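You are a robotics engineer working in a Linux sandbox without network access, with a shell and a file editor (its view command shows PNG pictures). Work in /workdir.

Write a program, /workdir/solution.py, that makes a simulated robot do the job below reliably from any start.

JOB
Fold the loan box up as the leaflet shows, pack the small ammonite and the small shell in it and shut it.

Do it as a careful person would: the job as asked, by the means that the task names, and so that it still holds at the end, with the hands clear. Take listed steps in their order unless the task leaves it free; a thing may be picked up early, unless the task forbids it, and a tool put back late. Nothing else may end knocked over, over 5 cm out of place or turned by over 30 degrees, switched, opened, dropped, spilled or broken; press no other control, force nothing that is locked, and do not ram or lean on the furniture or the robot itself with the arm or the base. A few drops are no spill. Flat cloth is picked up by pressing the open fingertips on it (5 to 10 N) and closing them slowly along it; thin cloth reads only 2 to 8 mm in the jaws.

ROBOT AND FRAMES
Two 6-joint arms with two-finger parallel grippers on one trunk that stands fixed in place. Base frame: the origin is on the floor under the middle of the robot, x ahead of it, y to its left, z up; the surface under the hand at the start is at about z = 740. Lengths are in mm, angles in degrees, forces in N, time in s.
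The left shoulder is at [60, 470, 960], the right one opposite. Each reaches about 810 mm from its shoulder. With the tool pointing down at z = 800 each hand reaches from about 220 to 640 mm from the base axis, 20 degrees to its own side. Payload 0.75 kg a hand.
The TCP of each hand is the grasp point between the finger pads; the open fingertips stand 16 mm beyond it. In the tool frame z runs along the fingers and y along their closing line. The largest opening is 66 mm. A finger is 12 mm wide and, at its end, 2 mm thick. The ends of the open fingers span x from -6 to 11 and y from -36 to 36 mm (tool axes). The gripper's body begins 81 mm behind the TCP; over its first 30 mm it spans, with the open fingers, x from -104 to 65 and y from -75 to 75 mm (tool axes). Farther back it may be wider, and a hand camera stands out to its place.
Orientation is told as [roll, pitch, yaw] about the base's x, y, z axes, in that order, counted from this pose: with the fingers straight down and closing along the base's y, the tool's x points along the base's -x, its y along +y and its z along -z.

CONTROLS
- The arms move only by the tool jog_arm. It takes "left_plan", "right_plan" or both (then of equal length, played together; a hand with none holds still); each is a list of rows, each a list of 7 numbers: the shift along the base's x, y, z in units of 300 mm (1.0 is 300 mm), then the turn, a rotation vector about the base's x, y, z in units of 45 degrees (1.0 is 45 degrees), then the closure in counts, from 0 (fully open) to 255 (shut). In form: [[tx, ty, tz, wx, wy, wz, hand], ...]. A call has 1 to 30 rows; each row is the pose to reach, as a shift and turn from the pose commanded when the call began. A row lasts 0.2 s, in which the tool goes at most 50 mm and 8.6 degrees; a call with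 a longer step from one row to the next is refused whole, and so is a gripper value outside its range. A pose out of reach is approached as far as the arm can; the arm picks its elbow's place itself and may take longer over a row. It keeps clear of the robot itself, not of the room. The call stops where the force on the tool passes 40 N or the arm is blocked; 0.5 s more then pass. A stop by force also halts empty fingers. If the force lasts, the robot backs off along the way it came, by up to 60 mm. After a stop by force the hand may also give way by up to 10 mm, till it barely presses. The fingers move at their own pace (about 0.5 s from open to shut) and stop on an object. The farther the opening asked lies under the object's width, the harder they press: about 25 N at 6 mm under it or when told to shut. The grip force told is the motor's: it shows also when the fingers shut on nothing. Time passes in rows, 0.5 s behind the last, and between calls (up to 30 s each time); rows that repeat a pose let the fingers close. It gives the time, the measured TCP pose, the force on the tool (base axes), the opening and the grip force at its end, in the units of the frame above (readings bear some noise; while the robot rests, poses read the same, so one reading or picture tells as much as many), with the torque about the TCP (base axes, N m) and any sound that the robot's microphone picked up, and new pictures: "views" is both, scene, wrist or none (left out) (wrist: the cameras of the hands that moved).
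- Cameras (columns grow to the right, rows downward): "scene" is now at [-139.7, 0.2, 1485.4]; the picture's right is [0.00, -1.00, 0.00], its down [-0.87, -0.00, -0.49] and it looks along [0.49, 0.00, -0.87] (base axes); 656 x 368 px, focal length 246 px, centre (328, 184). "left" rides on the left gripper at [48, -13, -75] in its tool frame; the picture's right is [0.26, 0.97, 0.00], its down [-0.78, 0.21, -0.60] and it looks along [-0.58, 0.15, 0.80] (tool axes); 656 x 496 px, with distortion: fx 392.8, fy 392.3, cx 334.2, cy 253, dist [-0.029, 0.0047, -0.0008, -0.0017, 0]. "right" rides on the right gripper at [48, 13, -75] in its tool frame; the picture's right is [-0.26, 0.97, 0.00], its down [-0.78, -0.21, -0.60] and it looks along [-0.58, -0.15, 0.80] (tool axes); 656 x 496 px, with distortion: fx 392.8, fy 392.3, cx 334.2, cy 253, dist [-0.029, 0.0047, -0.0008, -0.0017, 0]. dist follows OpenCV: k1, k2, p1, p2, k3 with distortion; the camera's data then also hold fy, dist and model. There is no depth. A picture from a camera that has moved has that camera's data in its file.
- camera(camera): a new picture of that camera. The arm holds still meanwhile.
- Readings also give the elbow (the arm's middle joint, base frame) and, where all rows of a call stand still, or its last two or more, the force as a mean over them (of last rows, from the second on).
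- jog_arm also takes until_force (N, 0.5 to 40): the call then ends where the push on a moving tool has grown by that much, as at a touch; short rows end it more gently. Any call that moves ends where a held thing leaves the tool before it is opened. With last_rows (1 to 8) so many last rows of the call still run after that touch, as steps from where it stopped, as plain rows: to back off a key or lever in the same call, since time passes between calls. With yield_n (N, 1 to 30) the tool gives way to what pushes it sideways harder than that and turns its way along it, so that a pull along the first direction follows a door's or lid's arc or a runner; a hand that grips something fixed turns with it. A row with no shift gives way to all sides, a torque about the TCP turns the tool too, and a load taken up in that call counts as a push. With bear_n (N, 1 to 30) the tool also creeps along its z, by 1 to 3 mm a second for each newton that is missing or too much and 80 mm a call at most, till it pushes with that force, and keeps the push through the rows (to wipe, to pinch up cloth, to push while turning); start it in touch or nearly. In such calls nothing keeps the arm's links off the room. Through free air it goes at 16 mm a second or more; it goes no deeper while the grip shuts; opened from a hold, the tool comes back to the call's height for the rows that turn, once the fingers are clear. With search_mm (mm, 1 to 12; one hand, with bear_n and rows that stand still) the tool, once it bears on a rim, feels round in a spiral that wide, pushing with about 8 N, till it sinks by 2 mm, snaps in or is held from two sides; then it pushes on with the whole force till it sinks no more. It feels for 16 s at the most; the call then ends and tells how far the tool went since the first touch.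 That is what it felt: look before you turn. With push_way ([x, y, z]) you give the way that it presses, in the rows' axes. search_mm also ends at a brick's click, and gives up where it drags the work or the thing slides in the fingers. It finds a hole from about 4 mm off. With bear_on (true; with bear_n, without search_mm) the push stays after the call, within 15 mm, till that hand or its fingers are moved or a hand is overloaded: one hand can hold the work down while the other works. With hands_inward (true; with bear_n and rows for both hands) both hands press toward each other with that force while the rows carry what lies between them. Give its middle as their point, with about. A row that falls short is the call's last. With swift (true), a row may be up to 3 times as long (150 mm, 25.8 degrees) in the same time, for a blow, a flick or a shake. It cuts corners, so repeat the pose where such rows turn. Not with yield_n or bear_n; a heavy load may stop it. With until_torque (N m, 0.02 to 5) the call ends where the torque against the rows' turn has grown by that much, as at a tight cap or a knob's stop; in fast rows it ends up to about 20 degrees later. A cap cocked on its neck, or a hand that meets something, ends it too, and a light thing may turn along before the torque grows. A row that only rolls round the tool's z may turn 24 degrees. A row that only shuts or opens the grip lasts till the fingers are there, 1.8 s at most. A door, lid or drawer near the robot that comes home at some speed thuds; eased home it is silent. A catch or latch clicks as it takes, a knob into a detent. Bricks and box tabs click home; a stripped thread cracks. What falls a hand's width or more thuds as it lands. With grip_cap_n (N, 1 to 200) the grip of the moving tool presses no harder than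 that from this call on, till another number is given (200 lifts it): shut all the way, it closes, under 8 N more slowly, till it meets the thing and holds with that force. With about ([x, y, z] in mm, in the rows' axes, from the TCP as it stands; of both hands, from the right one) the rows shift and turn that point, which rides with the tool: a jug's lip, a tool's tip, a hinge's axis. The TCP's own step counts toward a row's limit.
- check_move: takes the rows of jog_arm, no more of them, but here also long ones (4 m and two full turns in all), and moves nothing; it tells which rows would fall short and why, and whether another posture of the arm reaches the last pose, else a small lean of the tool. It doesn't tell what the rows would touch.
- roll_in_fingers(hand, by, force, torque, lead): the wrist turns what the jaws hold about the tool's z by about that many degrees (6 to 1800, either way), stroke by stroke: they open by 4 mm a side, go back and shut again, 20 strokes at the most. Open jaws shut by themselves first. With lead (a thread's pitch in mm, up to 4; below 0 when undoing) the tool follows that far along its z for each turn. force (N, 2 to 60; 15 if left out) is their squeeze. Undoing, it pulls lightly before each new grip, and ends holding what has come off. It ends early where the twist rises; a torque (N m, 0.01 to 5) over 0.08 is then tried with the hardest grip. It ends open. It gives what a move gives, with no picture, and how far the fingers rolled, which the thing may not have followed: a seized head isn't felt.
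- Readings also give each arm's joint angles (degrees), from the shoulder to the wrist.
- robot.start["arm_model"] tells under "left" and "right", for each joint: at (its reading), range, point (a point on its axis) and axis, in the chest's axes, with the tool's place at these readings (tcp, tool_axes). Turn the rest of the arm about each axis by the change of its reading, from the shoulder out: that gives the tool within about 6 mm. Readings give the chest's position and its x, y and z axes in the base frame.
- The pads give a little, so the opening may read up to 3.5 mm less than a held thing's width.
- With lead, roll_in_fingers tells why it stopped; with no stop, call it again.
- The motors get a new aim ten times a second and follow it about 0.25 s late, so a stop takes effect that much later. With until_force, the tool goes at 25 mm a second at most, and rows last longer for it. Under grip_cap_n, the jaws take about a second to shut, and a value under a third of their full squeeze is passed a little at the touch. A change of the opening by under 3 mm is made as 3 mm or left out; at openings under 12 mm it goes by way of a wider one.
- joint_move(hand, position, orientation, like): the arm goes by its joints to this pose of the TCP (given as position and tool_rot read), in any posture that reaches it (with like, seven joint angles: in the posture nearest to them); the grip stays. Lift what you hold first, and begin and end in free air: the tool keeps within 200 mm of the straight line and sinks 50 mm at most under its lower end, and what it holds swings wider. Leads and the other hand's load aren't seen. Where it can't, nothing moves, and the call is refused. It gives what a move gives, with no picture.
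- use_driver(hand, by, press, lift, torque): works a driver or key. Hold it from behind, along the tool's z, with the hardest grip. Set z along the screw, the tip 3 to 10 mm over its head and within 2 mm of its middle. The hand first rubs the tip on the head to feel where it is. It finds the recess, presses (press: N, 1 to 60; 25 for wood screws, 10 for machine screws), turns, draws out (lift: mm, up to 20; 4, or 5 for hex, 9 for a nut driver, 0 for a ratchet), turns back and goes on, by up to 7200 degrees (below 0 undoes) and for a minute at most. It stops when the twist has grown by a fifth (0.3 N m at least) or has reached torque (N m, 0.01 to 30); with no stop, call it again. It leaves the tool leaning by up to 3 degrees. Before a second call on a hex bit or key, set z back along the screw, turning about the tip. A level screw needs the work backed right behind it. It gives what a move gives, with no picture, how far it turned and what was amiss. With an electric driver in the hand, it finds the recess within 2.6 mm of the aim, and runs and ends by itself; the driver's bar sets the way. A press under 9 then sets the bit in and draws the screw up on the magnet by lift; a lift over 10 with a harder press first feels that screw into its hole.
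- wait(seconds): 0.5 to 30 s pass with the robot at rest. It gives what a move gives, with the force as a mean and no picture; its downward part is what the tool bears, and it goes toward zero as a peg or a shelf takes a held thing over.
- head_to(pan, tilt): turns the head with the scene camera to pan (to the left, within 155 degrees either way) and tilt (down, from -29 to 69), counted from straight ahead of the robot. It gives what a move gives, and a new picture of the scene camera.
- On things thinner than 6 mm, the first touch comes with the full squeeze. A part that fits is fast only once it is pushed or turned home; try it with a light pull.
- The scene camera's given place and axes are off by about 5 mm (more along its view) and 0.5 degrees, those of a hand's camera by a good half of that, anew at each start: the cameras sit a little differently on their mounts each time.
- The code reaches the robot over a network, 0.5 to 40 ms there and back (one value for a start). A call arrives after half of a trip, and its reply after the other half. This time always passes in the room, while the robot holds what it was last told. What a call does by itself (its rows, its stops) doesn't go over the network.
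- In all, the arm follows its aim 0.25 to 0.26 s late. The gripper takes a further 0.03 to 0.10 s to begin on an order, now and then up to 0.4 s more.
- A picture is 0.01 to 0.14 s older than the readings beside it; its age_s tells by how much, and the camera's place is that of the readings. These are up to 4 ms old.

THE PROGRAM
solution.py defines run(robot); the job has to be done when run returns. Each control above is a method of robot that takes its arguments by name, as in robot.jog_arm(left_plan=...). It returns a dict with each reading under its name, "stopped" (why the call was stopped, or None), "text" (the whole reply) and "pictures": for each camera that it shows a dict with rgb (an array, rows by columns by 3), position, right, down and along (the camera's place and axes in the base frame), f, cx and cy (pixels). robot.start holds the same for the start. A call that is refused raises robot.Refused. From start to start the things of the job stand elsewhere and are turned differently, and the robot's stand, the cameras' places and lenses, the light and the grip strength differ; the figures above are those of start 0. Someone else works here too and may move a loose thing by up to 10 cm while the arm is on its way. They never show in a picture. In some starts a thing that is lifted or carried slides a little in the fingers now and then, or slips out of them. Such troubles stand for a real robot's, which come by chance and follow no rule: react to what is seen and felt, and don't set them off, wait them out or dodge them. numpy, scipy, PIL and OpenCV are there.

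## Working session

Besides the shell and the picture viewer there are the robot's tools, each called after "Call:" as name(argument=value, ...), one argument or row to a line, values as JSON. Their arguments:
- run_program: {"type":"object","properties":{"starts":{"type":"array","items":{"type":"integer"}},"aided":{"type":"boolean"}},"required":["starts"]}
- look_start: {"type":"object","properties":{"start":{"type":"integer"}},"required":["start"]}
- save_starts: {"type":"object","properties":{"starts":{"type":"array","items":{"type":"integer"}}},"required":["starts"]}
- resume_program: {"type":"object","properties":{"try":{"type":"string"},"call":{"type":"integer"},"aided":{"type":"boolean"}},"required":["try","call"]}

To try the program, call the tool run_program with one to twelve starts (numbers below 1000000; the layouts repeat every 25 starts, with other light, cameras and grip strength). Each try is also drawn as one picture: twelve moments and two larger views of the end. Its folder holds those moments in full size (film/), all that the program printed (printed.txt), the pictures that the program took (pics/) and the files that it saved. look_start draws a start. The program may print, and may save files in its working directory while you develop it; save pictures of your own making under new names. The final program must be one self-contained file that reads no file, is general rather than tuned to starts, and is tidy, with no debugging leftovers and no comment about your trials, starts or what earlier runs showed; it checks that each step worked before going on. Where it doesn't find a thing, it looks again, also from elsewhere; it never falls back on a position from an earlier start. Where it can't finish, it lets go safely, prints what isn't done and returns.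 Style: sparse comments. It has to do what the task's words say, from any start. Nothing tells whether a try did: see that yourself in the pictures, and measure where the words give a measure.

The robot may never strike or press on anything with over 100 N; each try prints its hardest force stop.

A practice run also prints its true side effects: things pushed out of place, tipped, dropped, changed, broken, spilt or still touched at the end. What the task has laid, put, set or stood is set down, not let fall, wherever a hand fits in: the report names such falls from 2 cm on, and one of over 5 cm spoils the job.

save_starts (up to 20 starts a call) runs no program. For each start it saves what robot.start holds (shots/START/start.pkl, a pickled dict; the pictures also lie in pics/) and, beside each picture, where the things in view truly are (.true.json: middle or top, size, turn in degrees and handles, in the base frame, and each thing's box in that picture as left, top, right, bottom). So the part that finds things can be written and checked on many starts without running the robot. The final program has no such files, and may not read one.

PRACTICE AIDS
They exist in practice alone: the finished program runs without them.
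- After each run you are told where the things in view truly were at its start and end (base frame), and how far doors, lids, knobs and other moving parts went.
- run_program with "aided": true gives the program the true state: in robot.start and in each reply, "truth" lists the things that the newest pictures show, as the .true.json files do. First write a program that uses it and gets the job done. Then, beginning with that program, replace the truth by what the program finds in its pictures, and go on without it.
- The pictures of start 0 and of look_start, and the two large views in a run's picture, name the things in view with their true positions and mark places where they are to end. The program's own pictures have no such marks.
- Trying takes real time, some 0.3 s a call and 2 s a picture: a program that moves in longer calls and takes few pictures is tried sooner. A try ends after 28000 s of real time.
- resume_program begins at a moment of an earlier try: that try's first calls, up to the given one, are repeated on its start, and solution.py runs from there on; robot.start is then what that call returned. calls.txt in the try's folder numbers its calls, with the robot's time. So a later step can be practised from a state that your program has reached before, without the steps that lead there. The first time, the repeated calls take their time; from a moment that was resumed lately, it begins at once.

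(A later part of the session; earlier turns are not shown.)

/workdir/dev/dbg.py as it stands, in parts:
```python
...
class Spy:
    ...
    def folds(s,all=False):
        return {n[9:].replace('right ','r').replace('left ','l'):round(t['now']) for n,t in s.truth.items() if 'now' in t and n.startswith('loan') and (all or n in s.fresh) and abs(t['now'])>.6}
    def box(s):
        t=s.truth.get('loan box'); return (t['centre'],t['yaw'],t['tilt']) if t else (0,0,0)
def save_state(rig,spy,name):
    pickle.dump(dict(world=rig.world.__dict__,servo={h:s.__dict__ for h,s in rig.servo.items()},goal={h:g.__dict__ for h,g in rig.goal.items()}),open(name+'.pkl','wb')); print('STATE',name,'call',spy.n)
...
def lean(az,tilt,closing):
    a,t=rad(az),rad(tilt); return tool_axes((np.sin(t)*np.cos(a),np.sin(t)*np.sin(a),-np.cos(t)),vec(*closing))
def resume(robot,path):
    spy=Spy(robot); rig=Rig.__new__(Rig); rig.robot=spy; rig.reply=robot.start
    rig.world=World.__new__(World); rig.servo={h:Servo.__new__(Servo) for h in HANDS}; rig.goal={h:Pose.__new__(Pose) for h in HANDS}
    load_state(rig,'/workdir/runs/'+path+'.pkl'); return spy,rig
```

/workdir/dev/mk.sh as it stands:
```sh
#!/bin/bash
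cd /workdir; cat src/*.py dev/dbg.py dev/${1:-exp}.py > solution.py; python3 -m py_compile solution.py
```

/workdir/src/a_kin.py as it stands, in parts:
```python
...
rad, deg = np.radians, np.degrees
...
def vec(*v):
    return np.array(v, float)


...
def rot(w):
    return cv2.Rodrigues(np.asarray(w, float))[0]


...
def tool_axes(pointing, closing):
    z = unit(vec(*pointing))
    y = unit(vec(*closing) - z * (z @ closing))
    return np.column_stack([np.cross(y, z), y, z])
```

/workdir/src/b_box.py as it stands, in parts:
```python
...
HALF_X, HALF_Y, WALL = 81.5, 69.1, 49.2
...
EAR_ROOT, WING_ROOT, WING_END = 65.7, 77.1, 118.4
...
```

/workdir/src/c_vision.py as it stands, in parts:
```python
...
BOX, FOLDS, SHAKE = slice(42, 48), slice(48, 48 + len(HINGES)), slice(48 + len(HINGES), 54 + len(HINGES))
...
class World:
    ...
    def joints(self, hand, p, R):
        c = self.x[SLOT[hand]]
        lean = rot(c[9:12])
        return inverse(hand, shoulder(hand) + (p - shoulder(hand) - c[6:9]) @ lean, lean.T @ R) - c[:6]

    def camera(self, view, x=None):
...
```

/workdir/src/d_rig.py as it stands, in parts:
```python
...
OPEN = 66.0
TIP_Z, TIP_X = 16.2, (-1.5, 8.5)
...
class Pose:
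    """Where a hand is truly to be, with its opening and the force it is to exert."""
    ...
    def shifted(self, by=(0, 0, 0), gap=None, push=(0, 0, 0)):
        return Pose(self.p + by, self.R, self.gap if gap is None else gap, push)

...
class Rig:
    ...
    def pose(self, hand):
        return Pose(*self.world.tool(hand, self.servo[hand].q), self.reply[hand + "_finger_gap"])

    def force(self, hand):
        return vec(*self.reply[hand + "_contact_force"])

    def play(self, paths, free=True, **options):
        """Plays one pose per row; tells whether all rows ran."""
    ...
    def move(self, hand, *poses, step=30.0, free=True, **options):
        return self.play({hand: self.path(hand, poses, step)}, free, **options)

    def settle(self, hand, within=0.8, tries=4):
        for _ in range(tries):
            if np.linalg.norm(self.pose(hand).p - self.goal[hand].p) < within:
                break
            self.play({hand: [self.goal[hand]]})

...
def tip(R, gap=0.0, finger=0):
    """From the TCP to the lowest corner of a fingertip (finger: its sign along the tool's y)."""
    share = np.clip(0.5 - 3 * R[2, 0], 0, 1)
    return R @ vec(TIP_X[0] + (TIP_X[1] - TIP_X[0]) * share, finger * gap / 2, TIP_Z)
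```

Call:
run_program(
  starts=[1],
  aided=true,
)

```text
start 1: the program ran to its end; ended at 40 s after 29 calls; force stops 0; side effects: loan box is still touched; picture: runs/013_start1/film.png
truly, at the start (base frame, mm): loan box middle [360.0, -92.0, 741.0], turned -170.0 degrees; small ammonite middle [420.0, 243.0, 751.0], turned -99.0 degrees; loan box inside top [360.0, -94.0, 743.0], turned -170.0 degrees; small shell middle [359.0, 117.0, 751.0], turned 174.0 degrees; loan box right side middle [255.0, -110.0, 741.0], turned to -0.0 degrees (shut 90.0, open 0.0); loan box back wall middle [376.0, -184.0, 741.0], turned to -0.0 degrees (shut 90.0, open 0.0); loan box front wall middle [343.0, 1.0, 741.0], turned to -0.0 degrees (shut 90.0, open 0.0); loan box right back ear middle [271.0, -202.0, 741.0], turned to 0.0 degrees (shut 90.0, open 0.0); loan box wall top middle [339.0, 28.0, 741.0], turned to -0.0 degrees (shut 90.0, open 0.0); loan box right front ear middle [239.0, -17.0, 741.0], turned to -0.0 degrees (shut 90.0, open 0.0); loan box left side middle [464.0, -73.0, 741.0], turned to -0.0 degrees (shut 90.0, open 0.0); loan box inner wall middle [334.0, 55.0, 741.0], turned to 0.0 degrees (shut 90.0, open 0.0); loan box left back ear middle [480.0, -165.0, 741.0], turned to 0.0 degrees (shut 90.0, open 0.0); loan box left front ear middle [448.0, 20.0, 741.0], turned to -0.0 degrees (shut 90.0, open 0.0); loan box lid middle [391.0, -271.0, 741.0], turned to 0.0 degrees (shut 90.0, open 0.0); loan box right lid wing middle [298.0, -291.0, 741.0], turned to 0.0 degrees (shut 90.0, open 0.0)
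truly, at the end (base frame, mm): loan box middle [361.0, -94.0, 741.0], turned -170.0 degrees; small ammonite middle [420.0, 243.0, 751.0], turned -99.0 degrees; loan box inside top [361.0, -96.0, 743.0], turned -170.0 degrees; small shell middle [359.0, 117.0, 751.0], turned 174.0 degrees; loan box left back ear middle [482.0, -166.0, 743.0], turned to 3.5 degrees (shut 90.0, open 0.0); loan box left front ear middle [448.0, 19.0, 742.0], turned to 0.0 degrees (shut 90.0, open 0.0); loan box left side middle [465.0, -75.0, 742.0], turned to 0.1 degrees (shut 90.0, open 0.0); loan box front wall middle [344.0, -2.0, 742.0], turned to 0.0 degrees (shut 90.0, open 0.0); loan box wall top middle [339.0, 26.0, 742.0], turned to -0.0 degrees (shut 90.0, open 0.0); loan box left lid wing middle [488.0, -259.0, 742.0], turned to -0.0 degrees (shut 90.0, open 0.0); loan box back wall middle [378.0, -186.0, 742.0], turned to 0.0 degrees (shut 90.0, open 0.0); loan box inner wall middle [334.0, 53.0, 742.0], turned to -0.0 degrees (shut 90.0, open 0.0); loan box lid middle [394.0, -273.0, 742.0], turned to -0.0 degrees (shut 90.0, open 0.0); loan box right front ear middle [240.0, -20.0, 742.0], turned to 0.0 degrees (shut 90.0, open 0.0); loan box right side middle [257.0, -113.0, 742.0], turned to 0.0 degrees (shut 90.0, open 0.0); loan box lid flap middle [409.0, -356.0, 742.0], turned to -0.0 degrees (shut 90.0, open 0.0)
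truly, parts that move: loan box right side turns from 90 (shut) to 0 (open) degrees: -0 at the start, -0 to -0 on the way, 0 at the end; loan box back wall turns from 90 (shut) to 0 (open) degrees: -0 at the start, -0 to -0 on the way, 0 at the end; loan box front wall turns from 90 (shut) to 0 (open) degrees: -0 at the start, -0 to -0 on the way, 0 at the end; loan box right back ear turns from 90 (shut) to 0 (open) degrees: 0 at the start, 0 to 0 on the way, 0 at the end; loan box wall top turns from 90 (shut) to 0 (open) degrees: -0 at the start, -0 to -0 on the way, -0 at the end; loan box right front ear turns from 90 (shut) to 0 (open) degrees: -0 at the start, -0 to -0 on the way, 0 at the end; loan box left side turns from 90 (shut) to 0 (open) degrees: -0 at the start, -0 to 0.1 on the way, 0.1 at the end; loan box inner wall turns from 90 (shut) to 0 (open) degrees: 0 at the start, 0 to 0 on the way, -0 at the end
[ 48.9  49.8  81.7  61.3  17.9 -80.6] [47.7 42.  91.  11.4 43.7 31.9]
hold tip [-37.  -42.6   1.6] err [ 0.2 -0.3  2.9] F [  3.9 -11.4  24.3] {} [360.0, -93.0, 741.0]
r tip [-102.3  131.7    5.4] err [-0.3  0.9  0.4] F [-4.7 -1.1 -1.1] {} [360.0, -93.0, 741.0]
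   [13] taken
STATE a call 13
down tip [-100.8  130.7   -1.6] err [ 1.3  1.9 -0.2] F [5.1 3.  4.1] {} [360.0, -93.0, 741.0]
in tip [-100.1  123.6   -1.2] err [1.7 1.  0.5] F [2.1 4.4 2.7] {} [360.0, -93.0, 741.0]
4 tip [-100.2  123.4    0.6] err [ 1.8  0.9 -1.8] F [-0.5  5.5 -1.7] {'lback ear': 2} [360.0, -93.0, 741.0]
8 tip [-100.7  122.9    4.4] err [ 1.2  0.9 -1.9] F [-0.4  4.4 -1.9] {'lback ear': 6} [360.0, -93.0, 741.0]
12 tip [-101.7  122.1    9.7] err [ 0.1  0.8 -0.5] F [-1.8  3.5 -1.5] {'lback ear': 11} [361.0, -94.0, 741.0]
16 tip [-101.8  121.7   13.4] err [-0.1  1.4 -0.5] F [-1.2  3.2 -2.1] {'lback ear': 15} [361.0, -94.0, 741.0]
20 tip [-101.9  120.5   17.4] err [-0.1  1.4 -0.3] F [-2.1  3.2 -1.6] {'lback ear': 19} [361.0, -94.0, 741.0]
25 tip [-94.6 105.3  20.4] err [  7.9 -11.8  -1.9] F [-0.1  0.  -1.4] {'lback ear': 4} [361.0, -94.0, 741.0]
30 tip [-94.7 105.   23.9] err [ 7.7 -9.9 -2.8] F [-0.6  0.  -1.3] {'lback ear': 4} [361.0, -94.0, 741.0]
35 tip [-95.6 104.   27.2] err [ 6.7 -8.1 -3.6] F [ 0.  -0.5 -1.8] {'lback ear': 4} [361.0, -94.0, 741.0]
40 tip [-95.3 102.8  31.5] err [ 7.  -6.5 -3.5] F [-0.5  0.6 -1.8] {'lback ear': 4} [361.0, -94.0, 741.0]
   [25] taken
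off tip [-101.4  124.2   40.9] err [0.4 1.2 0.9] F [-4.  -1.5 -1.1] {'lback ear': 4} [361.0, -94.0, 741.0]
   [27] taken
 tip [-101.4  124.2   40.9] err [0.4 1.2 0.9] F [-4.  -1.5 -1.1] {'lback ear': 4} [361.0, -94.0, 741.0]
   [29] taken
 tip [-101.4  124.2   40.9] err [0.4 1.2 0.9] F [-4.  -1.5 -1.1] {'lback ear': 4} [361.0, -94.0, 741.0]
STATE b call 29
```

```bash
cd /workdir && cat > dev/exp.py <<'E'
def run(robot):
    spy,rig=resume(robot,'013_start1/b'); w=rig.world
    w.x[BOX.start:BOX.start+2]+=(0,-1)
    o,B=w.box(); bx,by=B[:,0],B[:,1]
    def show(tag,h='right'):
        p=rig.pose(h); print(tag,'tip',(p.p+tip(p.R,p.gap,f)-o)@B,'F',rig.force(h)@B,spy.folds(True),spy.box()[0])
    Rr=rot(-bx*rad(17))@rig.goal['right'].R; print(Rr[:,2]@B)
    f=1 if Rr[:,1]@by>0 else -1
    def at(r,th,push=0,dz=0,down=0):
        d=vec(0,np.cos(rad(th)),np.sin(rad(th)))
        return Pose(o+B@(vec(-102,EAR_ROOT,dz)+d*r)-tip(Rr,OPEN,f),Rr,push=-push*(B@d)-down*Z)
    rig.move('right',at(66,0,dz=30),at(66,0,dz=5)); rig.settle('right')
    rig.move('right',at(63,0,dz=-1.5,down=2),step=2,free=False); show('down')
    rig.move('right',at(45,0,0,dz=-1.5,down=2),step=3,free=False); show('in')
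    t0=0
    for th in (20,40,10,60,20,90,40,110,50,130,60):
        rig.move('right',*[at(38,t) for t in np.linspace(t0,th,int(abs(th-t0)/10)+2)[1:]],step=8,free=False); show(th); t0=th
    spy.camera(camera='right'); show('')
    spy.wait(seconds=25); spy.camera(camera='right'); show('')
    # now the side, by the ear's lower edge
    rig.move('right',at(50,10),at(70,10),at(70,10,dz=60)); 
    spy.camera(camera='right'); show('')
    save_state(rig,spy,'b')
    pickle.dump(spy.log,open('log.pkl','wb'))
E
dev/mk.sh;  python3 dev/fake.py 2>&1 | head -1 | cut -c1-100; python3 dev/fake.py 2>&1 | tail -1 | cut -c1-100
```

```text
[-0.  -0.4 -0.9]
STATE b call 23
```

Call:
resume_program(
  try="013_start1",
  call=29,
  aided=true,
)

```text
start 1: the program ran to its end; ended at 94 s after 23 calls; force stops 0; side effects: loan box is still touched; picture: runs/014_start1/film.png
truly, at the start (base frame, mm): loan box middle [360.0, -92.0, 741.0], turned -170.0 degrees; small ammonite middle [420.0, 243.0, 751.0], turned -99.0 degrees; loan box inside top [360.0, -94.0, 743.0], turned -170.0 degrees; small shell middle [359.0, 117.0, 751.0], turned 174.0 degrees; loan box right side middle [255.0, -110.0, 741.0], turned to -0.0 degrees (shut 90.0, open 0.0); loan box back wall middle [376.0, -184.0, 741.0], turned to -0.0 degrees (shut 90.0, open 0.0); loan box front wall middle [343.0, 1.0, 741.0], turned to -0.0 degrees (shut 90.0, open 0.0); loan box right back ear middle [271.0, -202.0, 741.0], turned to 0.0 degrees (shut 90.0, open 0.0); loan box wall top middle [339.0, 28.0, 741.0], turned to -0.0 degrees (shut 90.0, open 0.0); loan box right front ear middle [239.0, -17.0, 741.0], turned to -0.0 degrees (shut 90.0, open 0.0); loan box left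 side middle [464.0, -73.0, 741.0], turned to -0.0 degrees (shut 90.0, open 0.0); loan box inner wall middle [334.0, 55.0, 741.0], turned to 0.0 degrees (shut 90.0, open 0.0); loan box left back ear middle [480.0, -165.0, 741.0], turned to 0.0 degrees (shut 90.0, open 0.0); loan box left front ear middle [448.0, 20.0, 741.0], turned to -0.0 degrees (shut 90.0, open 0.0); loan box lid middle [391.0, -271.0, 741.0], turned to 0.0 degrees (shut 90.0, open 0.0); loan box right lid wing middle [298.0, -291.0, 741.0], turned to 0.0 degrees (shut 90.0, open 0.0)
truly, at the end (base frame, mm): loan box middle [361.0, -95.0, 741.0], turned -170.0 degrees; small ammonite middle [420.0, 243.0, 751.0], turned -99.0 degrees; loan box inside top [362.0, -96.0, 743.0], turned -170.0 degrees; small shell middle [359.0, 117.0, 751.0], turned 174.0 degrees; loan box left front ear middle [448.0, 18.0, 742.0], turned to 0.0 degrees (shut 90.0, open 0.0); loan box left side middle [466.0, -75.0, 741.0], turned to 0.0 degrees (shut 90.0, open 0.0); loan box left back ear middle [479.0, -152.0, 766.0], turned to 65.0 degrees (shut 90.0, open 0.0); loan box front wall middle [344.0, -2.0, 742.0], turned to 0.0 degrees (shut 90.0, open 0.0); loan box wall top middle [339.0, 25.0, 742.0], turned to -0.0 degrees (shut 90.0, open 0.0); loan box inner wall middle [334.0, 52.0, 742.0], turned to -0.0 degrees (shut 90.0, open 0.0); loan box left lid wing middle [488.0, -260.0, 742.0], turned to -0.0 degrees (shut 90.0, open 0.0); loan box back wall middle [378.0, -187.0, 742.0], turned to 0.0 degrees (shut 90.0, open 0.0); loan box lid middle [394.0, -274.0, 742.0], turned to 0.0 degrees (shut 90.0, open 0.0); loan box right front ear middle [240.0, -20.0, 742.0], turned to 0.0 degrees (shut 90.0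, open 0.0); loan box right side middle [257.0, -114.0, 742.0], turned to 0.0 degrees (shut 90.0, open 0.0); loan box lid flap middle [409.0, -356.0, 742.0], turned to -0.0 degrees (shut 90.0, open 0.0)
truly, parts that move: loan box right side turns from 90 (shut) to 0 (open) degrees: -0 at the start, -0 to -0 on the way, 0 at the end; loan box back wall turns from 90 (shut) to 0 (open) degrees: -0 at the start, -0 to -0 on the way, 0 at the end; loan box front wall turns from 90 (shut) to 0 (open) degrees: -0 at the start, -0 to -0 on the way, 0 at the end; loan box right back ear turns from 90 (shut) to 0 (open) degrees: 0 at the start, 0 to 0 on the way, 0 at the end; loan box wall top turns from 90 (shut) to 0 (open) degrees: -0 at the start, -0 to -0 on the way, -0 at the end; loan box right front ear turns from 90 (shut) to 0 (open) degrees: -0 at the start, -0 to -0 on the way, 0 at the end; loan box left side turns from 90 (shut) to 0 (open) degrees: -0 at the start, -0 to 0.1 on the way, 0 at the end; loan box inner wall turns from 90 (shut) to 0 (open) degrees: 0 at the start, 0 to 0 on the way, -0 at the end
[-0.  -0.4 -0.9]
down tip [-101.9  129.3   -0.5] F [3.4 1.6 7.3] {'lback ear': 4} [361.0, -94.0, 741.0]
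in tip [-105.2  125.    -0.7] F [4.6 6.7 9.3] {'lback ear': 4} [361.0, -94.0, 741.0]
20 tip [-103.2  108.1   12.6] F [-0.6  0.7 -2. ] {'lback ear': 30} [361.0, -94.0, 741.0]
40 tip [-101.8   98.1   22.6] F [-0.2  1.7 -2.7] {'lback ear': 45} [361.0, -94.0, 741.0]
10 tip [-101.1  103.4    6.2] F [-0.3  0.6  1.1] {'lback ear': 31} [361.0, -94.0, 741.0]
60 tip [-100.3   87.5   30.7] F [ 0.4  0.6 -1.5] {'lback ear': 60} [361.0, -94.0, 741.0]
20 tip [-101.5  101.6   13. ] F [-0.5  0.1  0.5] {'lback ear': 36} [361.0, -94.0, 741.0]
90 tip [-100.6   69.    36.3] F [ 4.1  1.9 -0.5] {'lback ear': 89} [361.0, -94.0, 741.0]
40 tip [-100.3   93.8   24.4] F [0.4 1.1 1.4] {'lback ear': 50} [361.0, -94.0, 741.0]
110 tip [-100.8   55.5   35.2] F [4.  2.6 0.3] {'lback ear': 110} [361.0, -94.0, 741.0]
50 tip [-101.7   90.1   29.5] F [-0.4  0.1  0.9] {'lback ear': 56} [361.0, -94.0, 741.0]
130 tip [-101.3   44.1   29. ] F [2.4 2.3 1.3] {'lback ear': 130} [361.0, -94.0, 741.0]
60 tip [-100.3   83.6   32.8] F [-3.7 -2.4 -2.3] {'lback ear': 65} [361.0, -94.0, 741.0]
   [19] taken
 tip [-100.3   83.6   32.8] F [-3.7 -2.4 -2.3] {'lback ear': 65} [361.0, -94.0, 741.0]
   [21] taken
 tip [-100.3   83.6   32.8] F [-3.7 -2.4 -2.3] {'lback ear': 65} [361.0, -95.0, 741.0]
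   [23] taken
 tip [-100.   135.    70.5] F [-0.2 -0.7 -1.9] {'lback ear': 65} [361.0, -95.0, 741.0]
STATE b call 23
```

```bash
cd /workdir && cat > dev/exp.py <<'E'
def run(robot):
    spy,rig=resume(robot,'013_start1/b'); w=rig.world
    w.x[BOX.start:BOX.start+2]+=(0,-1)
    o,B=w.box(); bx,by=B[:,0],B[:,1]
    def show(tag,h='right'):
        p=rig.pose(h); print(tag,'tip',(p.p+tip(p.R,p.gap,f)-o)@B,'F',rig.force(h)@B,spy.folds(True),spy.box()[0])
    Rr=rig.goal['right'].R
    f=1 if Rr[:,1]@by>0 else -1
    def at(r,th,push=0,dz=0,down=0):
        d=vec(0,np.cos(rad(th)),np.sin(rad(th)))
        return Pose(o+B@(vec(-102,EAR_ROOT,dz)+d*r)-tip(Rr,OPEN,f),Rr,push=-push*(B@d)-down*Z)
    rig.move('right',at(66,0,dz=30),at(66,0,dz=5)); rig.settle('right')
    rig.move('right',at(63,0,dz=0),at(57,2,7,dz=-1.5),*[at(57,t,7,dz=-1.5) for t in range(5,45,5)],step=3,free=False); show('lifted')
    rig.move('right',at(72,30),at(72,30,dz=30),step=8,free=False); show('off')
    rig.move('left',rig.goal['left'].shifted(Z*20),rig.goal['left'].shifted(Z*20+bx*75))
    rig.move('left',rig.goal['left'].shifted(-Z*20,push=-12*Z),step=4,free=False)
    Rr=rot(-by*rad(-25))@lean(100,25,bx)
    if Rr[:,2]@bx<0: Rr=rot(-by*rad(25))@lean(100,25,bx)
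    f=1 if Rr[:,1]@bx<0 else -1; print(Rr[:,2]@B,deg(w.joints('right',o-bx*100+Z*30,Rr)))
    def at(r,th,y,push=0,dz=0):
        d=vec(-np.cos(rad(th)),0,np.sin(rad(th)))
        return Pose(o+B@(vec(-HALF_X,y,dz)+d*r)-tip(Rr,OPEN,f),Rr,push=-push*(B@d))
    rig.move('right',at(58,0,102,dz=70),at(58,0,102,dz=4)); rig.settle('right'); show('beside')
    spy.camera(camera='scene'); save_state(rig,spy,'a')
    rig.move('right',at(54,1,102),at(42,2,102),step=3,free=False); show('under')
    rig.move('right',at(42,4,78,4),step=4,free=False); show('root')
    spy.camera(camera='right')
    rig.move('right',at(40,20,76,4),at(38,35,76,2),at(38,45,76),step=4,free=False); show('45')
    rig.move('right',at(38,50,30),step=8,free=False); show('50')
    t0=50
    for th in (15,70,20,90,30,120,40,150,50,170,60,178,70):
        rig.move('right',*[at(38,t,30) for t in np.linspace(t0,th,int(abs(th-t0)/10)+2)[1:]],step=8,free=False); show(th); t0=th
    spy.camera(camera='right'); spy.camera(camera='scene'); show('')
    save_state(rig,spy,'b')
    pickle.dump(spy.log,open('log.pkl','wb'))
E
dev/mk.sh;  python3 dev/fake.py 2>&1 | grep '^\[' | cut -c1-100; python3 dev/fake.py 2>&1 | tail -1 | cut -c1-100
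```

```text
[ 0.4 -0.4 -0.8] [ 32.5  67.6  38.7  35.   88.2 -66.9]
STATE b call 35
```

Call:
resume_program(
  try="013_start1",
  call=29,
  aided=true,
)

```text
start 1: the program ran to its end; ended at 98 s after 32 calls; force stops 0; side effects: loan box is still touched; picture: runs/015_start1/film.png
truly, at the start (base frame, mm): loan box middle [360.0, -92.0, 741.0], turned -170.0 degrees; small ammonite middle [420.0, 243.0, 751.0], turned -99.0 degrees; loan box inside top [360.0, -94.0, 743.0], turned -170.0 degrees; small shell middle [359.0, 117.0, 751.0], turned 174.0 degrees; loan box right side middle [255.0, -110.0, 741.0], turned to -0.0 degrees (shut 90.0, open 0.0); loan box back wall middle [376.0, -184.0, 741.0], turned to -0.0 degrees (shut 90.0, open 0.0); loan box front wall middle [343.0, 1.0, 741.0], turned to -0.0 degrees (shut 90.0, open 0.0); loan box right back ear middle [271.0, -202.0, 741.0], turned to 0.0 degrees (shut 90.0, open 0.0); loan box wall top middle [339.0, 28.0, 741.0], turned to -0.0 degrees (shut 90.0, open 0.0); loan box right front ear middle [239.0, -17.0, 741.0], turned to -0.0 degrees (shut 90.0, open 0.0); loan box left side middle [464.0, -73.0, 741.0], turned to -0.0 degrees (shut 90.0, open 0.0); loan box inner wall middle [334.0, 55.0, 741.0], turned to 0.0 degrees (shut 90.0, open 0.0); loan box left back ear middle [480.0, -165.0, 741.0], turned to 0.0 degrees (shut 90.0, open 0.0); loan box left front ear middle [448.0, 20.0, 741.0], turned to -0.0 degrees (shut 90.0, open 0.0); loan box lid middle [391.0, -271.0, 741.0], turned to 0.0 degrees (shut 90.0, open 0.0); loan box right lid wing middle [298.0, -291.0, 741.0], turned to 0.0 degrees (shut 90.0, open 0.0)
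truly, at the end (base frame, mm): loan box middle [362.0, -99.0, 741.0], turned -170.0 degrees; small ammonite middle [420.0, 243.0, 751.0], turned -99.0 degrees; loan box inside top [363.0, -101.0, 743.0], turned -170.0 degrees; small shell middle [359.0, 117.0, 751.0], turned 174.0 degrees; loan box front wall middle [346.0, -7.0, 742.0], turned to 0.0 degrees (shut 90.0, open 0.0); loan box left back ear middle [479.0, -148.0, 769.0], turned to 84.3 degrees (shut 90.0, open 0.0); loan box wall top middle [341.0, 20.0, 742.0], turned to -0.0 degrees (shut 90.0, open 0.0); loan box left side middle [467.0, -81.0, 741.0], turned to -0.0 degrees (shut 90.0, open 0.0); loan box inner wall middle [336.0, 47.0, 742.0], turned to -0.0 degrees (shut 90.0, open 0.0); loan box right front ear middle [241.0, -25.0, 742.0], turned to 0.0 degrees (shut 90.0, open 0.0); loan box right side middle [258.0, -118.0, 742.0], turned to 0.0 degrees (shut 90.0, open 0.0); loan box back wall middle [379.0, -192.0, 741.0], turned to 0.0 degrees (shut 90.0, open 0.0); loan box left front ear middle [450.0, 13.0, 742.0], turned to 0.0 degrees (shut 90.0, open 0.0); loan box right back ear middle [274.0, -210.0, 742.0], turned to 0.0 degrees (shut 90.0, open 0.0); loan box left lid wing middle [489.0, -265.0, 742.0], turned to 0.0 degrees (shut 90.0, open 0.0); loan box lid middle [394.0, -279.0, 742.0], turned to -0.0 degrees (shut 90.0, open 0.0)
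truly, parts that move: loan box right side turns from 90 (shut) to 0 (open) degrees: -0 at the start, -0 to -0 on the way, 0 at the end; loan box back wall turns from 90 (shut) to 0 (open) degrees: -0 at the start, -0 to -0 on the way, 0 at the end; loan box front wall turns from 90 (shut) to 0 (open) degrees: -0 at the start, -0 to -0 on the way, 0 at the end; loan box right back ear turns from 90 (shut) to 0 (open) degrees: 0 at the start, 0 to 0 on the way, 0 at the end; loan box wall top turns from 90 (shut) to 0 (open) degrees: -0 at the start, -0 to -0 on the way, -0 at the end; loan box right front ear turns from 90 (shut) to 0 (open) degrees: -0 at the start, -0 to -0 on the way, 0 at the end; loan box left side turns from 90 (shut) to 0 (open) degrees: -0 at the start, -0 to 2 on the way, -0 at the end; loan box inner wall turns from 90 (shut) to 0 (open) degrees: 0 at the start, 0 to 0 on the way, -0 at the end
lifted tip [-96.  102.6  31.9] F [-1.4  1.5 -0.4] {'lback ear': 49} [361.0, -94.0, 741.0]
off tip [-100.5  129.4   66.3] F [-0.4 -0.3 -1.8] {'lback ear': 21} [361.0, -94.0, 741.0]
[ 0.4 -0.4 -0.8] [ 32.5  67.6  38.7  35.   88.2 -66.9]
beside tip [-139.8  101.6    4.4] F [5.3 1.4 0.9] {'lback ear': 21} [363.0, -97.0, 741.0]
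   [12] taken
STATE a call 12
under tip [-127.8  103.3    4.8] F [-7.5 -0.9 -1.4] {'lback ear': 26, 'lside': 2} [362.0, -98.0, 741.0]
root tip [-125.4   91.8    0.7] F [2.6 4.9 1.3] {'lback ear': 43, 'lside': 2} [362.0, -98.0, 741.0]
   [15] taken
45 tip [-110.7   78.8   29. ] F [-4.8 -0.2 -1.5] {'lback ear': 100} [362.0, -99.0, 741.0]
50 tip [-104.8   30.6   30.2] F [ 3.3  2.1 -0.2] {'lback ear': 148} [362.0, -99.0, 741.0]
15 tip [-116.4   29.1   11.9] F [5.2 0.8 2.2] {'lback ear': 168} [362.0, -99.0, 741.0]
70 tip [-95.5  30.   38.2] F [-4.9 -1.7 -0.8] {'lback ear': 140} [362.0, -99.0, 741.0]
20 tip [-116.    31.    13.4] F [5.4 1.5 0.5] {'lback ear': 86} [362.0, -99.0, 741.0]
90 tip [-82.   29.5  39.4] F [-4.5 -1.5 -2.1] {'lback ear': 86} [362.0, -99.0, 741.0]
30 tip [-113.4   30.    20.5] F [4.9 2.2 1.3] {'lback ear': 86} [362.0, -99.0, 741.0]
120 tip [-63.4  30.3  34.1] F [-4.3 -0.9 -1.7] {'lback ear': 86} [362.0, -99.0, 741.0]
40 tip [-109.3   30.8   25.2] F [4.1 1.4 0.2] {'lback ear': 86} [362.0, -99.0, 741.0]
150 tip [-49.7  28.6  20.9] F [-3.1 -1.2 -1.5] {'lback ear': 86} [362.0, -99.0, 741.0]
50 tip [-105.3   29.8   30.8] F [3.5 2.3 0.3] {'lback ear': 86} [362.0, -99.0, 741.0]
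170 tip [-44.5  30.1   8.5] F [-0.7 -0.5  1.8] {'lback ear': 84} [362.0, -99.0, 741.0]
60 tip [-100.3   30.9   32.8] F [5.3 1.7 1. ] {'lback ear': 84} [362.0, -99.0, 741.0]
178 tip [-43.8  29.6   2.8] F [-0.5 -0.   0.5] {'lback ear': 84} [362.0, -99.0, 741.0]
70 tip [-93.5  30.6  36. ] F [4.1 0.9 1.6] {'lback ear': 84} [362.0, -99.0, 741.0]
   [31] taken
   [32] taken
 tip [-93.5  30.6  36. ] F [4.1 0.9 1.6] {'lback ear': 84} [362.0, -99.0, 741.0]
STATE b call 32
```

```bash
cd /workdir && cat > dev/exp.py <<'E'
def run(robot):
    spy,rig=resume(robot,'013_start1/b'); w=rig.world
    w.x[BOX.start:BOX.start+2]+=(0,-1)
    o,B=w.box(); bx,by=B[:,0],B[:,1]
    def show(tag,h='right'):
        p=rig.pose(h); print(tag,'tip',(p.p+tip(p.R,p.gap,f)-o)@B,'F',rig.force(h)@B,rig.force('left')@B,spy.folds(True),spy.box()[0])
    rig.move('right',rig.goal['right'].shifted(Z*40))
    Rl=lean(-80,40,-bx); hold=Pose(o+B@vec(10,-25,1.5)-tip(Rl),Rl)
    rig.move('left',rig.goal['left'].shifted(Z*20),hold.shifted(Z*15),hold.shifted(Z*5)); rig.settle('left')
    rig.move('left',hold.shifted(push=-15*Z),step=4,free=False)
    Rr=rot(-by*rad(10))@lean(100,20,bx)
    f=1 if Rr[:,1]@bx<0 else -1; print(Rr[:,2]@B,deg(w.joints('right',o-bx*100+Z*30,Rr)))
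    def at(r,th,y=0,push=0,dz=0):
        d=vec(-np.cos(rad(th)),0,np.sin(rad(th)))
        return Pose(o+B@(vec(-HALF_X,y,dz)+d*r)-tip(Rr,OPEN,f),Rr,push=-push*(B@d))
    rig.move('right',at(58,0,dz=70),at(57,0,dz=4)); rig.settle('right'); show('beside')
    spy.camera(camera='scene'); save_state(rig,spy,'a')
    rig.move('right',at(55,0,dz=-2),step=3,free=False); show('down')
    rig.move('right',at(49.4,0,push=4,dz=-2),step=3,free=False); show('in')
    rig.play({'right':[at(49.4,0,push=4+3*k,dz=-2) for k in range(1,5)],'left':[hold.shifted(push=-15*Z-bx*2.5*k) for k in range(1,5)]},free=False); show('push')
    for th in (3,6,9,12,16,20,25,30,35):
        rig.move('right',at(49.4,th,push=16,dz=-1.5),step=2,free=False); show(th)
    rig.play({'right':[at(49.4,35,push=16-4*k) for k in range(1,5)]+[at(62,30)]*2,'left':[hold.shifted(push=-15*Z-bx*2.5*k) for k in (3,2,1,0)]},free=False); show('off')
    spy.camera(camera='right'); spy.camera(camera='scene'); show('')
    save_state(rig,spy,'b')
    pickle.dump(spy.log,open('log.pkl','wb'))
E
dev/mk.sh;  python3 dev/fake.py 2>&1 | grep '^\[' | cut -c1-100; python3 dev/fake.py 2>&1 | tail -1 | cut -c1-100
```

```text
[ 0.2 -0.3 -0.9] [ 35.8  55.7  58.7  26.5  68.4 -71.6]
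STATE b call 28
```

Call:
resume_program(
  try="013_start1",
  call=29,
  aided=true,
)

```text
start 1: the program ran to its end; ended at 68 s after 28 calls; force stops 0; side effects: loan box is still touched; picture: runs/016_start1/film.png
truly, at the start (base frame, mm): loan box middle [360.0, -92.0, 741.0], turned -170.0 degrees; small ammonite middle [420.0, 243.0, 751.0], turned -99.0 degrees; loan box inside top [360.0, -94.0, 743.0], turned -170.0 degrees; small shell middle [359.0, 117.0, 751.0], turned 174.0 degrees; loan box right side middle [255.0, -110.0, 741.0], turned to -0.0 degrees (shut 90.0, open 0.0); loan box back wall middle [376.0, -184.0, 741.0], turned to -0.0 degrees (shut 90.0, open 0.0); loan box front wall middle [343.0, 1.0, 741.0], turned to -0.0 degrees (shut 90.0, open 0.0); loan box right back ear middle [271.0, -202.0, 741.0], turned to 0.0 degrees (shut 90.0, open 0.0); loan box wall top middle [339.0, 28.0, 741.0], turned to -0.0 degrees (shut 90.0, open 0.0); loan box right front ear middle [239.0, -17.0, 741.0], turned to -0.0 degrees (shut 90.0, open 0.0); loan box left side middle [464.0, -73.0, 741.0], turned to -0.0 degrees (shut 90.0, open 0.0); loan box inner wall middle [334.0, 55.0, 741.0], turned to 0.0 degrees (shut 90.0, open 0.0); loan box left back ear middle [480.0, -165.0, 741.0], turned to 0.0 degrees (shut 90.0, open 0.0); loan box left front ear middle [448.0, 20.0, 741.0], turned to -0.0 degrees (shut 90.0, open 0.0); loan box lid middle [391.0, -271.0, 741.0], turned to 0.0 degrees (shut 90.0, open 0.0); loan box right lid wing middle [298.0, -291.0, 741.0], turned to 0.0 degrees (shut 90.0, open 0.0)
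truly, at the end (base frame, mm): loan box middle [353.0, -99.0, 741.0], turned -173.0 degrees; small ammonite middle [420.0, 243.0, 751.0], turned -99.0 degrees; loan box inside top [354.0, -101.0, 743.0], turned -173.0 degrees; small shell middle [359.0, 117.0, 751.0], turned 174.0 degrees; loan box left side middle [459.0, -86.0, 742.0], turned to 1.9 degrees (shut 90.0, open 0.0); loan box front wall middle [342.0, -6.0, 742.0], turned to 0.1 degrees (shut 90.0, open 0.0); loan box wall top middle [338.0, 22.0, 742.0], turned to -0.0 degrees (shut 90.0, open 0.0); loan box left front ear middle [447.0, 8.0, 742.0], turned to 0.0 degrees (shut 90.0, open 0.0); loan box right side middle [248.0, -112.0, 742.0], turned to 0.0 degrees (shut 90.0, open 0.0); loan box left back ear middle [470.0, -178.0, 744.0], turned to 3.5 degrees (shut 90.0, open 0.0); loan box inner wall middle [335.0, 49.0, 742.0], turned to -0.0 degrees (shut 90.0, open 0.0); loan box right front ear middle [236.0, -18.0, 742.0], turned to 0.1 degrees (shut 90.0, open 0.0); loan box back wall middle [365.0, -192.0, 741.0], turned to 0.0 degrees (shut 90.0, open 0.0); loan box right back ear middle [260.0, -205.0, 742.0], turned to 0.0 degrees (shut 90.0, open 0.0); loan box left lid wing middle [471.0, -271.0, 742.0], turned to 0.0 degrees (shut 90.0, open 0.0); loan box lid middle [376.0, -280.0, 741.0], turned to -0.0 degrees (shut 90.0, open 0.0)
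truly, parts that move: loan box right side turns from 90 (shut) to 0 (open) degrees: -0 at the start, -0 to -0 on the way, 0 at the end; loan box back wall turns from 90 (shut) to 0 (open) degrees: -0 at the start, -0 to -0 on the way, 0 at the end; loan box front wall turns from 90 (shut) to 0 (open) degrees: -0 at the start, -0 to 0.1 on the way, 0.1 at the end; loan box right back ear turns from 90 (shut) to 0 (open) degrees: 0 at the start, 0 to 0 on the way, 0 at the end; loan box wall top turns from 90 (shut) to 0 (open) degrees: -0 at the start, -0 to -0 on the way, -0 at the end; loan box right front ear turns from 90 (shut) to 0 (open) degrees: -0 at the start, -0 to 0.1 on the way, 0.1 at the end; loan box left side turns from 90 (shut) to 0 (open) degrees: -0 at the start, -0 to 17.1 on the way, 1.9 at the end; loan box inner wall turns from 90 (shut) to 0 (open) degrees: 0 at the start, 0 to 0 on the way, -0 at the end
[ 0.2 -0.3 -0.9] [ 35.8  55.7  58.7  26.5  68.4 -71.6]
beside tip [-137.6   -0.1    2.3] F [-0.5  0.5 -0.9] [ 1.6 -7.6 21.1] {'lback ear': 4} [360.0, -93.0, 741.0]
   [13] taken
STATE a call 13
down tip [-138.4   -0.1   -0.9] F [3.7 3.3 4. ] [ 0.9 -8.3 21.9] {'lback ear': 4} [360.0, -93.0, 741.0]
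in tip [-131.4   -1.4   -1.1] F [-6.2 -1.  -1. ] [ 1.6 -8.5 21.9] {'lback ear': 4} [360.0, -93.0, 741.0]
push tip [-130.5   -0.4   -0.7] F [-13.5   0.8  -0.7] [ 9.2 -6.8 21.2] {'lback ear': 4} [360.0, -94.0, 741.0]
3 tip [-129.4    0.9   -0.7] F [-15.3   0.6  -2. ] [ 8.4 -4.7 18.8] {'lback ear': 4} [359.0, -95.0, 741.0]
6 tip [-129.4    0.8    0.4] F [-17.   -0.   -2.2] [ 8.7 -4.2 19.1] {'lback ear': 4, 'lside': 2} [359.0, -95.0, 741.0]
9 tip [-128.7    1.5    3.4] F [-17.2  -0.7  -1.3] [ 7.8 -4.5 19.2] {'lback ear': 4, 'lside': 6} [359.0, -95.0, 741.0]
12 tip [-128.     3.     3.4] F [-15.9  -0.7  -1.9] [ 8.7 -3.2 18. ] {'lback ear': 4, 'lside': 5} [358.0, -95.0, 741.0]
16 tip [-127.1    3.6    6. ] F [-16.7  -1.3  -1.7] [ 8.5 -3.3 18.8] {'lback ear': 4, 'lside': 8} [358.0, -96.0, 741.0]
20 tip [-126.     5.6    7.7] F [-16.3  -0.6  -1.6] [ 8.6 -2.5 18.9] {'lback ear': 4, 'lside': 10} [357.0, -97.0, 741.0]
25 tip [-124.4    7.1   10.4] F [-18.2  -0.2  -1.3] [ 9.  -3.6 19.1] {'lback ear': 4, 'lside': 14} [356.0, -97.0, 741.0]
30 tip [-122.8    9.1   11.1] F [-15.4  -1.1  -1.4] [ 8.6 -1.7 18.3] {'lback ear': 4, 'lside': 14} [355.0, -98.0, 741.0]
35 tip [-120.9   11.1   13.6] F [-16.2  -0.6  -1.5] [ 8.8 -2.2 19.4] {'lback ear': 4, 'lside': 17} [353.0, -99.0, 741.0]
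off tip [-135.8    1.5   31. ] F [4.5 1.5 0.6] [ 1.9 -7.6 20.9] {'lback ear': 4, 'lside': 2} [353.0, -99.0, 741.0]
   [27] taken
   [28] taken
 tip [-135.8    1.5   31. ] F [4.5 1.5 0.6] [ 1.9 -7.6 20.9] {'lback ear': 4, 'lside': 2} [353.0, -99.0, 741.0]
STATE b call 28
```

```bash
cd /workdir && cat > dev/exp.py <<'E'
def run(robot):
    spy,rig=resume(robot,'015_start1/a'); w=rig.world
    w.x[BOX.start:BOX.start+2]=(363.3,-97.3)
    o,B=w.box(); bx,by=B[:,0],B[:,1]
    def show(tag,h='right'):
        p=rig.pose(h); print(tag,'tip',(p.p+tip(p.R,p.gap,f)-o)@B,'gap',p.gap,'F',rig.force(h)@B,spy.folds(True),spy.box())
    R0=tool_axes(-Z,bx); f=-1; print(R0[:,0]@B,deg(w.joints('right',o-bx*100+by*96+Z*30,R0)))
    def pinch(al,gap=OPEN,dz=0):
        T=rot(by*rad(al))
        return Pose(o+B@vec(-HALF_X,96,dz)+T@B@vec(-25.5,0,3.5+TIP_Z),T@R0,gap)
    rig.move('right',rig.goal['right'].shifted(-bx*5),rig.goal['right'].shifted(Z*50-bx*5),pinch(0,dz=40),pinch(0,dz=2),step=20); rig.settle('right'); show('over')
    spy.camera(camera='right')
    rig.play({'right':[pinch(0,0)]*6},free=False,grip_cap_n=18); show('pinch')
    for al in (10,20,35,50):
        rig.move('right',pinch(al,0),step=10,free=False); show(al)
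    spy.camera(camera='right')
    rig.move('right',pinch(30,0),step=10,free=False); show(30)
    rig.move('right',pinch(25,62,dz=3),pinch(25,62,dz=60),step=10,free=False,grip_cap_n=200); show('off')
    def at(r,th,y,push=0,dz=0):
        d=vec(-np.cos(rad(th)),0,np.sin(rad(th)))
        return Pose(o+B@(vec(-HALF_X,y,dz)+d*r)-tip(R0,OPEN,f),R0,push=-push*(B@d))
    rig.move('right',at(58,5,30,dz=60),at(58,5,30)); show('beside')
    spy.camera(camera='scene'); save_state(rig,spy,'a')
    rig.move('right',at(48,10,30),at(42,25,30),at(38,40,30),at(38,50,30),step=5,free=False); show('50')
    t0=50
    for th in (70,90,120,150,170,178,70):
        rig.move('right',*[at(38,t,30) for t in np.linspace(t0,th,int(abs(th-t0)/10)+2)[1:]],step=8,free=False); show(th); t0=th
    spy.camera(camera='right'); spy.camera(camera='scene'); show('')
    save_state(rig,spy,'b')
    pickle.dump(spy.log,open('log.pkl','wb'))
E
dev/mk.sh;  python3 dev/fake.py 2>&1 | grep '^\[' | cut -c1-100; python3 dev/fake.py 2>&1 | tail -1 | cut -c1-100
```

```text
[ 0.  1. -0.] [ 34.3  45.8  75.4   2.3  60.1 -65.2]
STATE b call 26
```

Call:
resume_program(
  try="015_start1",
  call=41,
  aided=true,
)

```text
start 1: the program ran to its end; ended at 90 s after 26 calls; force stops 0; side effects: loan box is still touched; loan box left side is still touched; picture: runs/017_start1/film.png
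truly, at the start (base frame, mm): loan box middle [360.0, -92.0, 741.0], turned -170.0 degrees; small ammonite middle [420.0, 243.0, 751.0], turned -99.0 degrees; loan box inside top [360.0, -94.0, 743.0], turned -170.0 degrees; small shell middle [359.0, 117.0, 751.0], turned 174.0 degrees; loan box right side middle [255.0, -110.0, 741.0], turned to -0.0 degrees (shut 90.0, open 0.0); loan box back wall middle [376.0, -184.0, 741.0], turned to -0.0 degrees (shut 90.0, open 0.0); loan box front wall middle [343.0, 1.0, 741.0], turned to -0.0 degrees (shut 90.0, open 0.0); loan box right back ear middle [271.0, -202.0, 741.0], turned to 0.0 degrees (shut 90.0, open 0.0); loan box wall top middle [339.0, 28.0, 741.0], turned to -0.0 degrees (shut 90.0, open 0.0); loan box right front ear middle [239.0, -17.0, 741.0], turned to -0.0 degrees (shut 90.0, open 0.0); loan box left side middle [464.0, -73.0, 741.0], turned to -0.0 degrees (shut 90.0, open 0.0); loan box inner wall middle [334.0, 55.0, 741.0], turned to 0.0 degrees (shut 90.0, open 0.0); loan box left back ear middle [480.0, -165.0, 741.0], turned to 0.0 degrees (shut 90.0, open 0.0); loan box left front ear middle [448.0, 20.0, 741.0], turned to -0.0 degrees (shut 90.0, open 0.0); loan box lid middle [391.0, -271.0, 741.0], turned to 0.0 degrees (shut 90.0, open 0.0); loan box right lid wing middle [298.0, -291.0, 741.0], turned to 0.0 degrees (shut 90.0, open 0.0)
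truly, at the end (base frame, mm): loan box middle [354.0, -108.0, 741.0], turned -176.0 degrees; loan box inside top [354.0, -109.0, 743.0], turned -176.0 degrees; small shell middle [359.0, 117.0, 751.0], turned 174.0 degrees; loan box left side middle [446.0, -101.0, 764.0], turned to 64.8 degrees (shut 90.0, open 0.0); loan box front wall middle [348.0, -14.0, 742.0], turned to 1.0 degrees (shut 90.0, open 0.0); loan box wall top middle [346.0, 14.0, 742.0], turned to 0.0 degrees (shut 90.0, open 0.0); loan box left back ear middle [446.0, -194.0, 767.0], turned to 16.0 degrees (shut 90.0, open 0.0); loan box inner wall middle [344.0, 41.0, 743.0], turned to -0.0 degrees (shut 90.0, open 0.0); loan box right front ear middle [242.0, -20.0, 742.0], turned to 1.4 degrees (shut 90.0, open 0.0); loan box left front ear middle [439.0, -6.0, 764.0], turned to -0.5 degrees (shut 90.0, open 0.0); loan box right side middle [248.0, -115.0, 742.0], turned to 0.0 degrees (shut 90.0, open 0.0); loan box back wall middle [361.0, -201.0, 741.0], turned to -0.0 degrees (shut 90.0, open 0.0); loan box right back ear middle [255.0, -208.0, 742.0], turned to 0.0 degrees (shut 90.0, open 0.0); loan box left lid wing middle [462.0, -286.0, 742.0], turned to 0.0 degrees (shut 90.0, open 0.0); loan box lid middle [367.0, -290.0, 742.0], turned to 0.1 degrees (shut 90.0, open 0.0); loan box right lid wing middle [272.0, -299.0, 742.0], turned to 0.1 degrees (shut 90.0, open 0.0)
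truly, parts that move: loan box right side turns from 90 (shut) to 0 (open) degrees: -0 at the start, -0 to -0 on the way, 0 at the end; loan box back wall turns from 90 (shut) to 0 (open) degrees: -0 at the start, -6 to -0 on the way, -0 at the end; loan box front wall turns from 90 (shut) to 0 (open) degrees: -0 at the start, -0 to 1.6 on the way, 1 at the end; loan box right back ear turns from 90 (shut) to 0 (open) degrees: 0 at the start, 0 to 0 on the way, 0 at the end; loan box wall top turns from 90 (shut) to 0 (open) degrees: -0 at the start, -0 to -0 on the way, 0 at the end; loan box right front ear turns from 90 (shut) to 0 (open) degrees: -0 at the start, -0 to 1.5 on the way, 1.4 at the end; loan box left side turns from 90 (shut) to 0 (open) degrees: -0 at the start, -0 to 113.7 on the way, 64.8 at the end; loan box inner wall turns from 90 (shut) to 0 (open) degrees: 0 at the start, 0 to 0 on the way, -0 at the end
-1.2] {'lback ear': 21} ([363.0, -98.0, 741.0], -169.0, 0)
   [6] taken
pinch tip [-129.3  101.9    3.8] gap 42.5 F [-0.8  1.8  2.1] {'lback ear': 18} ([362.0, -98.0, 741.0], -170.0, 0)
10 tip [-128.1  103.     9. ] gap 42.5 F [-5.3 -2.1 -3.4] {'lback ear': 15, 'lside': 9} ([362.0, -99.0, 742.0], -170.0, 0)
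20 tip [-125.4  103.4   17.1] gap 42.5 F [-4.6 -0.6 -2.6] {'lback ear': 15, 'lside': 19} ([362.0, -99.0, 741.0], -170.0, 0)
35 tip [-119.5  103.1   27.8] gap 42.5 F [-2.5 -1.3 -2.5] {'lback ear': 16, 'lside': 34} ([362.0, -99.0, 742.0], -170.0, 0)
50 tip [-110.7  103.6   37.2] gap 42.5 F [-0.6 -0.3  1.3] {'lback ear': 16, 'lside': 48} ([362.0, -99.0, 741.0], -170.0, 0)
   [12] taken
30 tip [-121.8  101.9   25.6] gap 42.5 F [0.6 1.5 1.3] {'lback ear': 17, 'lside': 28} ([362.0, -99.0, 741.0], -170.0, 0)
off tip [-131.3  101.1   87. ] gap 61.7 F [ 0.   0.6 -1.8] {'lback ear': 17, 'lside': 21} ([362.0, -99.0, 741.0], -170.0, 0)
beside tip [-138.2   30.5    3.6] gap 64.5 F [0.  0.2 0.9] {'lback ear': 17, 'lside': 21} ([362.0, -99.0, 741.0], -170.0, 0)
   [16] taken
STATE a call 16
50 tip [-112.1   37.2   30.1] gap 65.1 F [-7.4 -2.9 -3.4] {'lback ear': 17, 'lside': 48} ([360.0, -102.0, 742.0], -172.0, 0)
70 tip [-102.2   36.6   37.3] gap 65.1 F [-6.4 -1.9 -1.4] {'lback ear': 17, 'lside': 62} ([360.0, -103.0, 741.0], -172.0, 0)
90 tip [-91.2  36.3  42. ] gap 65.1 F [-5.8 -0.8 -0.4] {'lback ear': 17, 'lside': 76} ([360.0, -103.0, 741.0], -172.0, 0)
120 tip [-73.9  34.6  41.6] gap 65.4 F [-7.2 -0.3  1.2] {'lback ear': 17, 'lside': 98} ([360.0, -103.0, 742.0], -172.0, 0)
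150 tip [-67.7  34.5  32.7] gap 66.0 F [-7.4 -0.1  9.1] {'lback ear': 17, 'front wall': 2, 'lside': 112, 'rfront ear': 1, 'back wall': -6, 'lid': 4} ([360.0, -103.0, 743.0], -172.0, 1)
170 tip [-69.3  34.2  26. ] gap 66.0 F [-10.1  -0.   11.7] {'lback ear': 17, 'front wall': 2, 'lside': 113, 'rfront ear': 2, 'back wall': -6, 'lid': 4} ([360.0, -103.0, 743.0], -172.0, 2)
178 tip [-70.4  34.1  23.1] gap 66.0 F [-11.3  -0.   13.3] {'lback ear': 17, 'front wall': 2, 'lside': 114, 'rfront ear': 2, 'back wall': -6, 'lid': 4} ([360.0, -103.0, 743.0], -172.0, 2)
70 tip [-93.6  30.2  35.6] gap 64.5 F [2.6 1.  0.8] {'lback ear': 16, 'front wall': 1, 'lside': 65, 'rfront ear': 1} ([354.0, -108.0, 741.0], -176.0, 0)
   [25] taken
   [26] taken
 tip [-93.6  30.2  35.6] gap 64.5 F [2.6 1.  0.8] {'lback ear': 16, 'front wall': 1, 'lside': 65, 'rfront ear': 1} ([354.0, -108.0, 741.0], -176.0, 0)
STATE b call 26
```

```bash
cd /workdir && cat > dev/exp.py <<'E'
def run(robot):
    spy,rig=resume(robot,'016_start1/a'); w=rig.world
    o,B=w.box(); bx,by=B[:,0],B[:,1]
    def show(tag,h='right'):
        p=rig.pose(h); print(tag,'tip',(p.p+tip(p.R,p.gap,f)-o)@B,'F',rig.force(h)@B,spy.folds(True),spy.box())
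    hold=rig.goal['left']; Rr=rig.goal['right'].R; f=1 if Rr[:,1]@bx<0 else -1
    def at(r,th,y=0,push=0,dz=0,up=0):
        d=vec(-np.cos(rad(th)),0,np.sin(rad(th))); n=vec(d[2],0,-d[0])
        return Pose(o+B@(vec(-HALF_X,y,dz)+d*r)-tip(Rr,OPEN,f),Rr,push=B@(up*n-push*d))
    def held(back): return hold.shifted(push=-20*Z-bx*back)
    rig.play({'right':[at(55,0,dz=-2)]*2+[at(49.4,0,push=4,dz=-2)]*2,'left':[held(0)]},free=False); show('in')
    arc=[at(49.4,0,push=p,dz=-2) for p in (8,12,14)]+[at(49.4,t,push=14,dz=-1,up=4*min(1,t/15)) for t in range(3,46,3)]
    rig.play({'right':arc,'left':[held(b) for b in (3,6,8)]},free=False); show('arc')
    rig.play({'right':[at(49.4,45,push=p,up=3) for p in (9,4,0)]+[at(62,40)]*2,'left':[held(b) for b in (5,2,0)]},free=False); show('off')
    rig.move('right',at(60,5),step=10); show('beside')
    def sweep(t0,th):
        rig.move('right',*[at(40,t,up=4 if th>t0 else 0) for t in np.linspace(t0,th,int(abs(th-t0)/10)+2)[1:]],step=8,free=False); show(th)
    rig.move('right',at(48,10,up=2),at(42,25,up=4),at(40,40,up=4),step=5,free=False); show('40')
    sweep(40,90); sweep(90,25); sweep(25,90); spy.wait(seconds=30); sweep(90,25)
    for k in range(3): sweep(25,90); sweep(90,25)
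    sweep(25,120); sweep(120,135); sweep(135,150); sweep(150,165); sweep(165,176)
    spy.camera(camera='right'); sweep(176,40)
    spy.camera(camera='right'); spy.camera(camera='scene'); show('')
    save_state(rig,spy,'b')
E
dev/mk.sh; python3 dev/fake.py 2>&1 | tail -1 | cut -c1-100
```

```text
STATE b call 25
```

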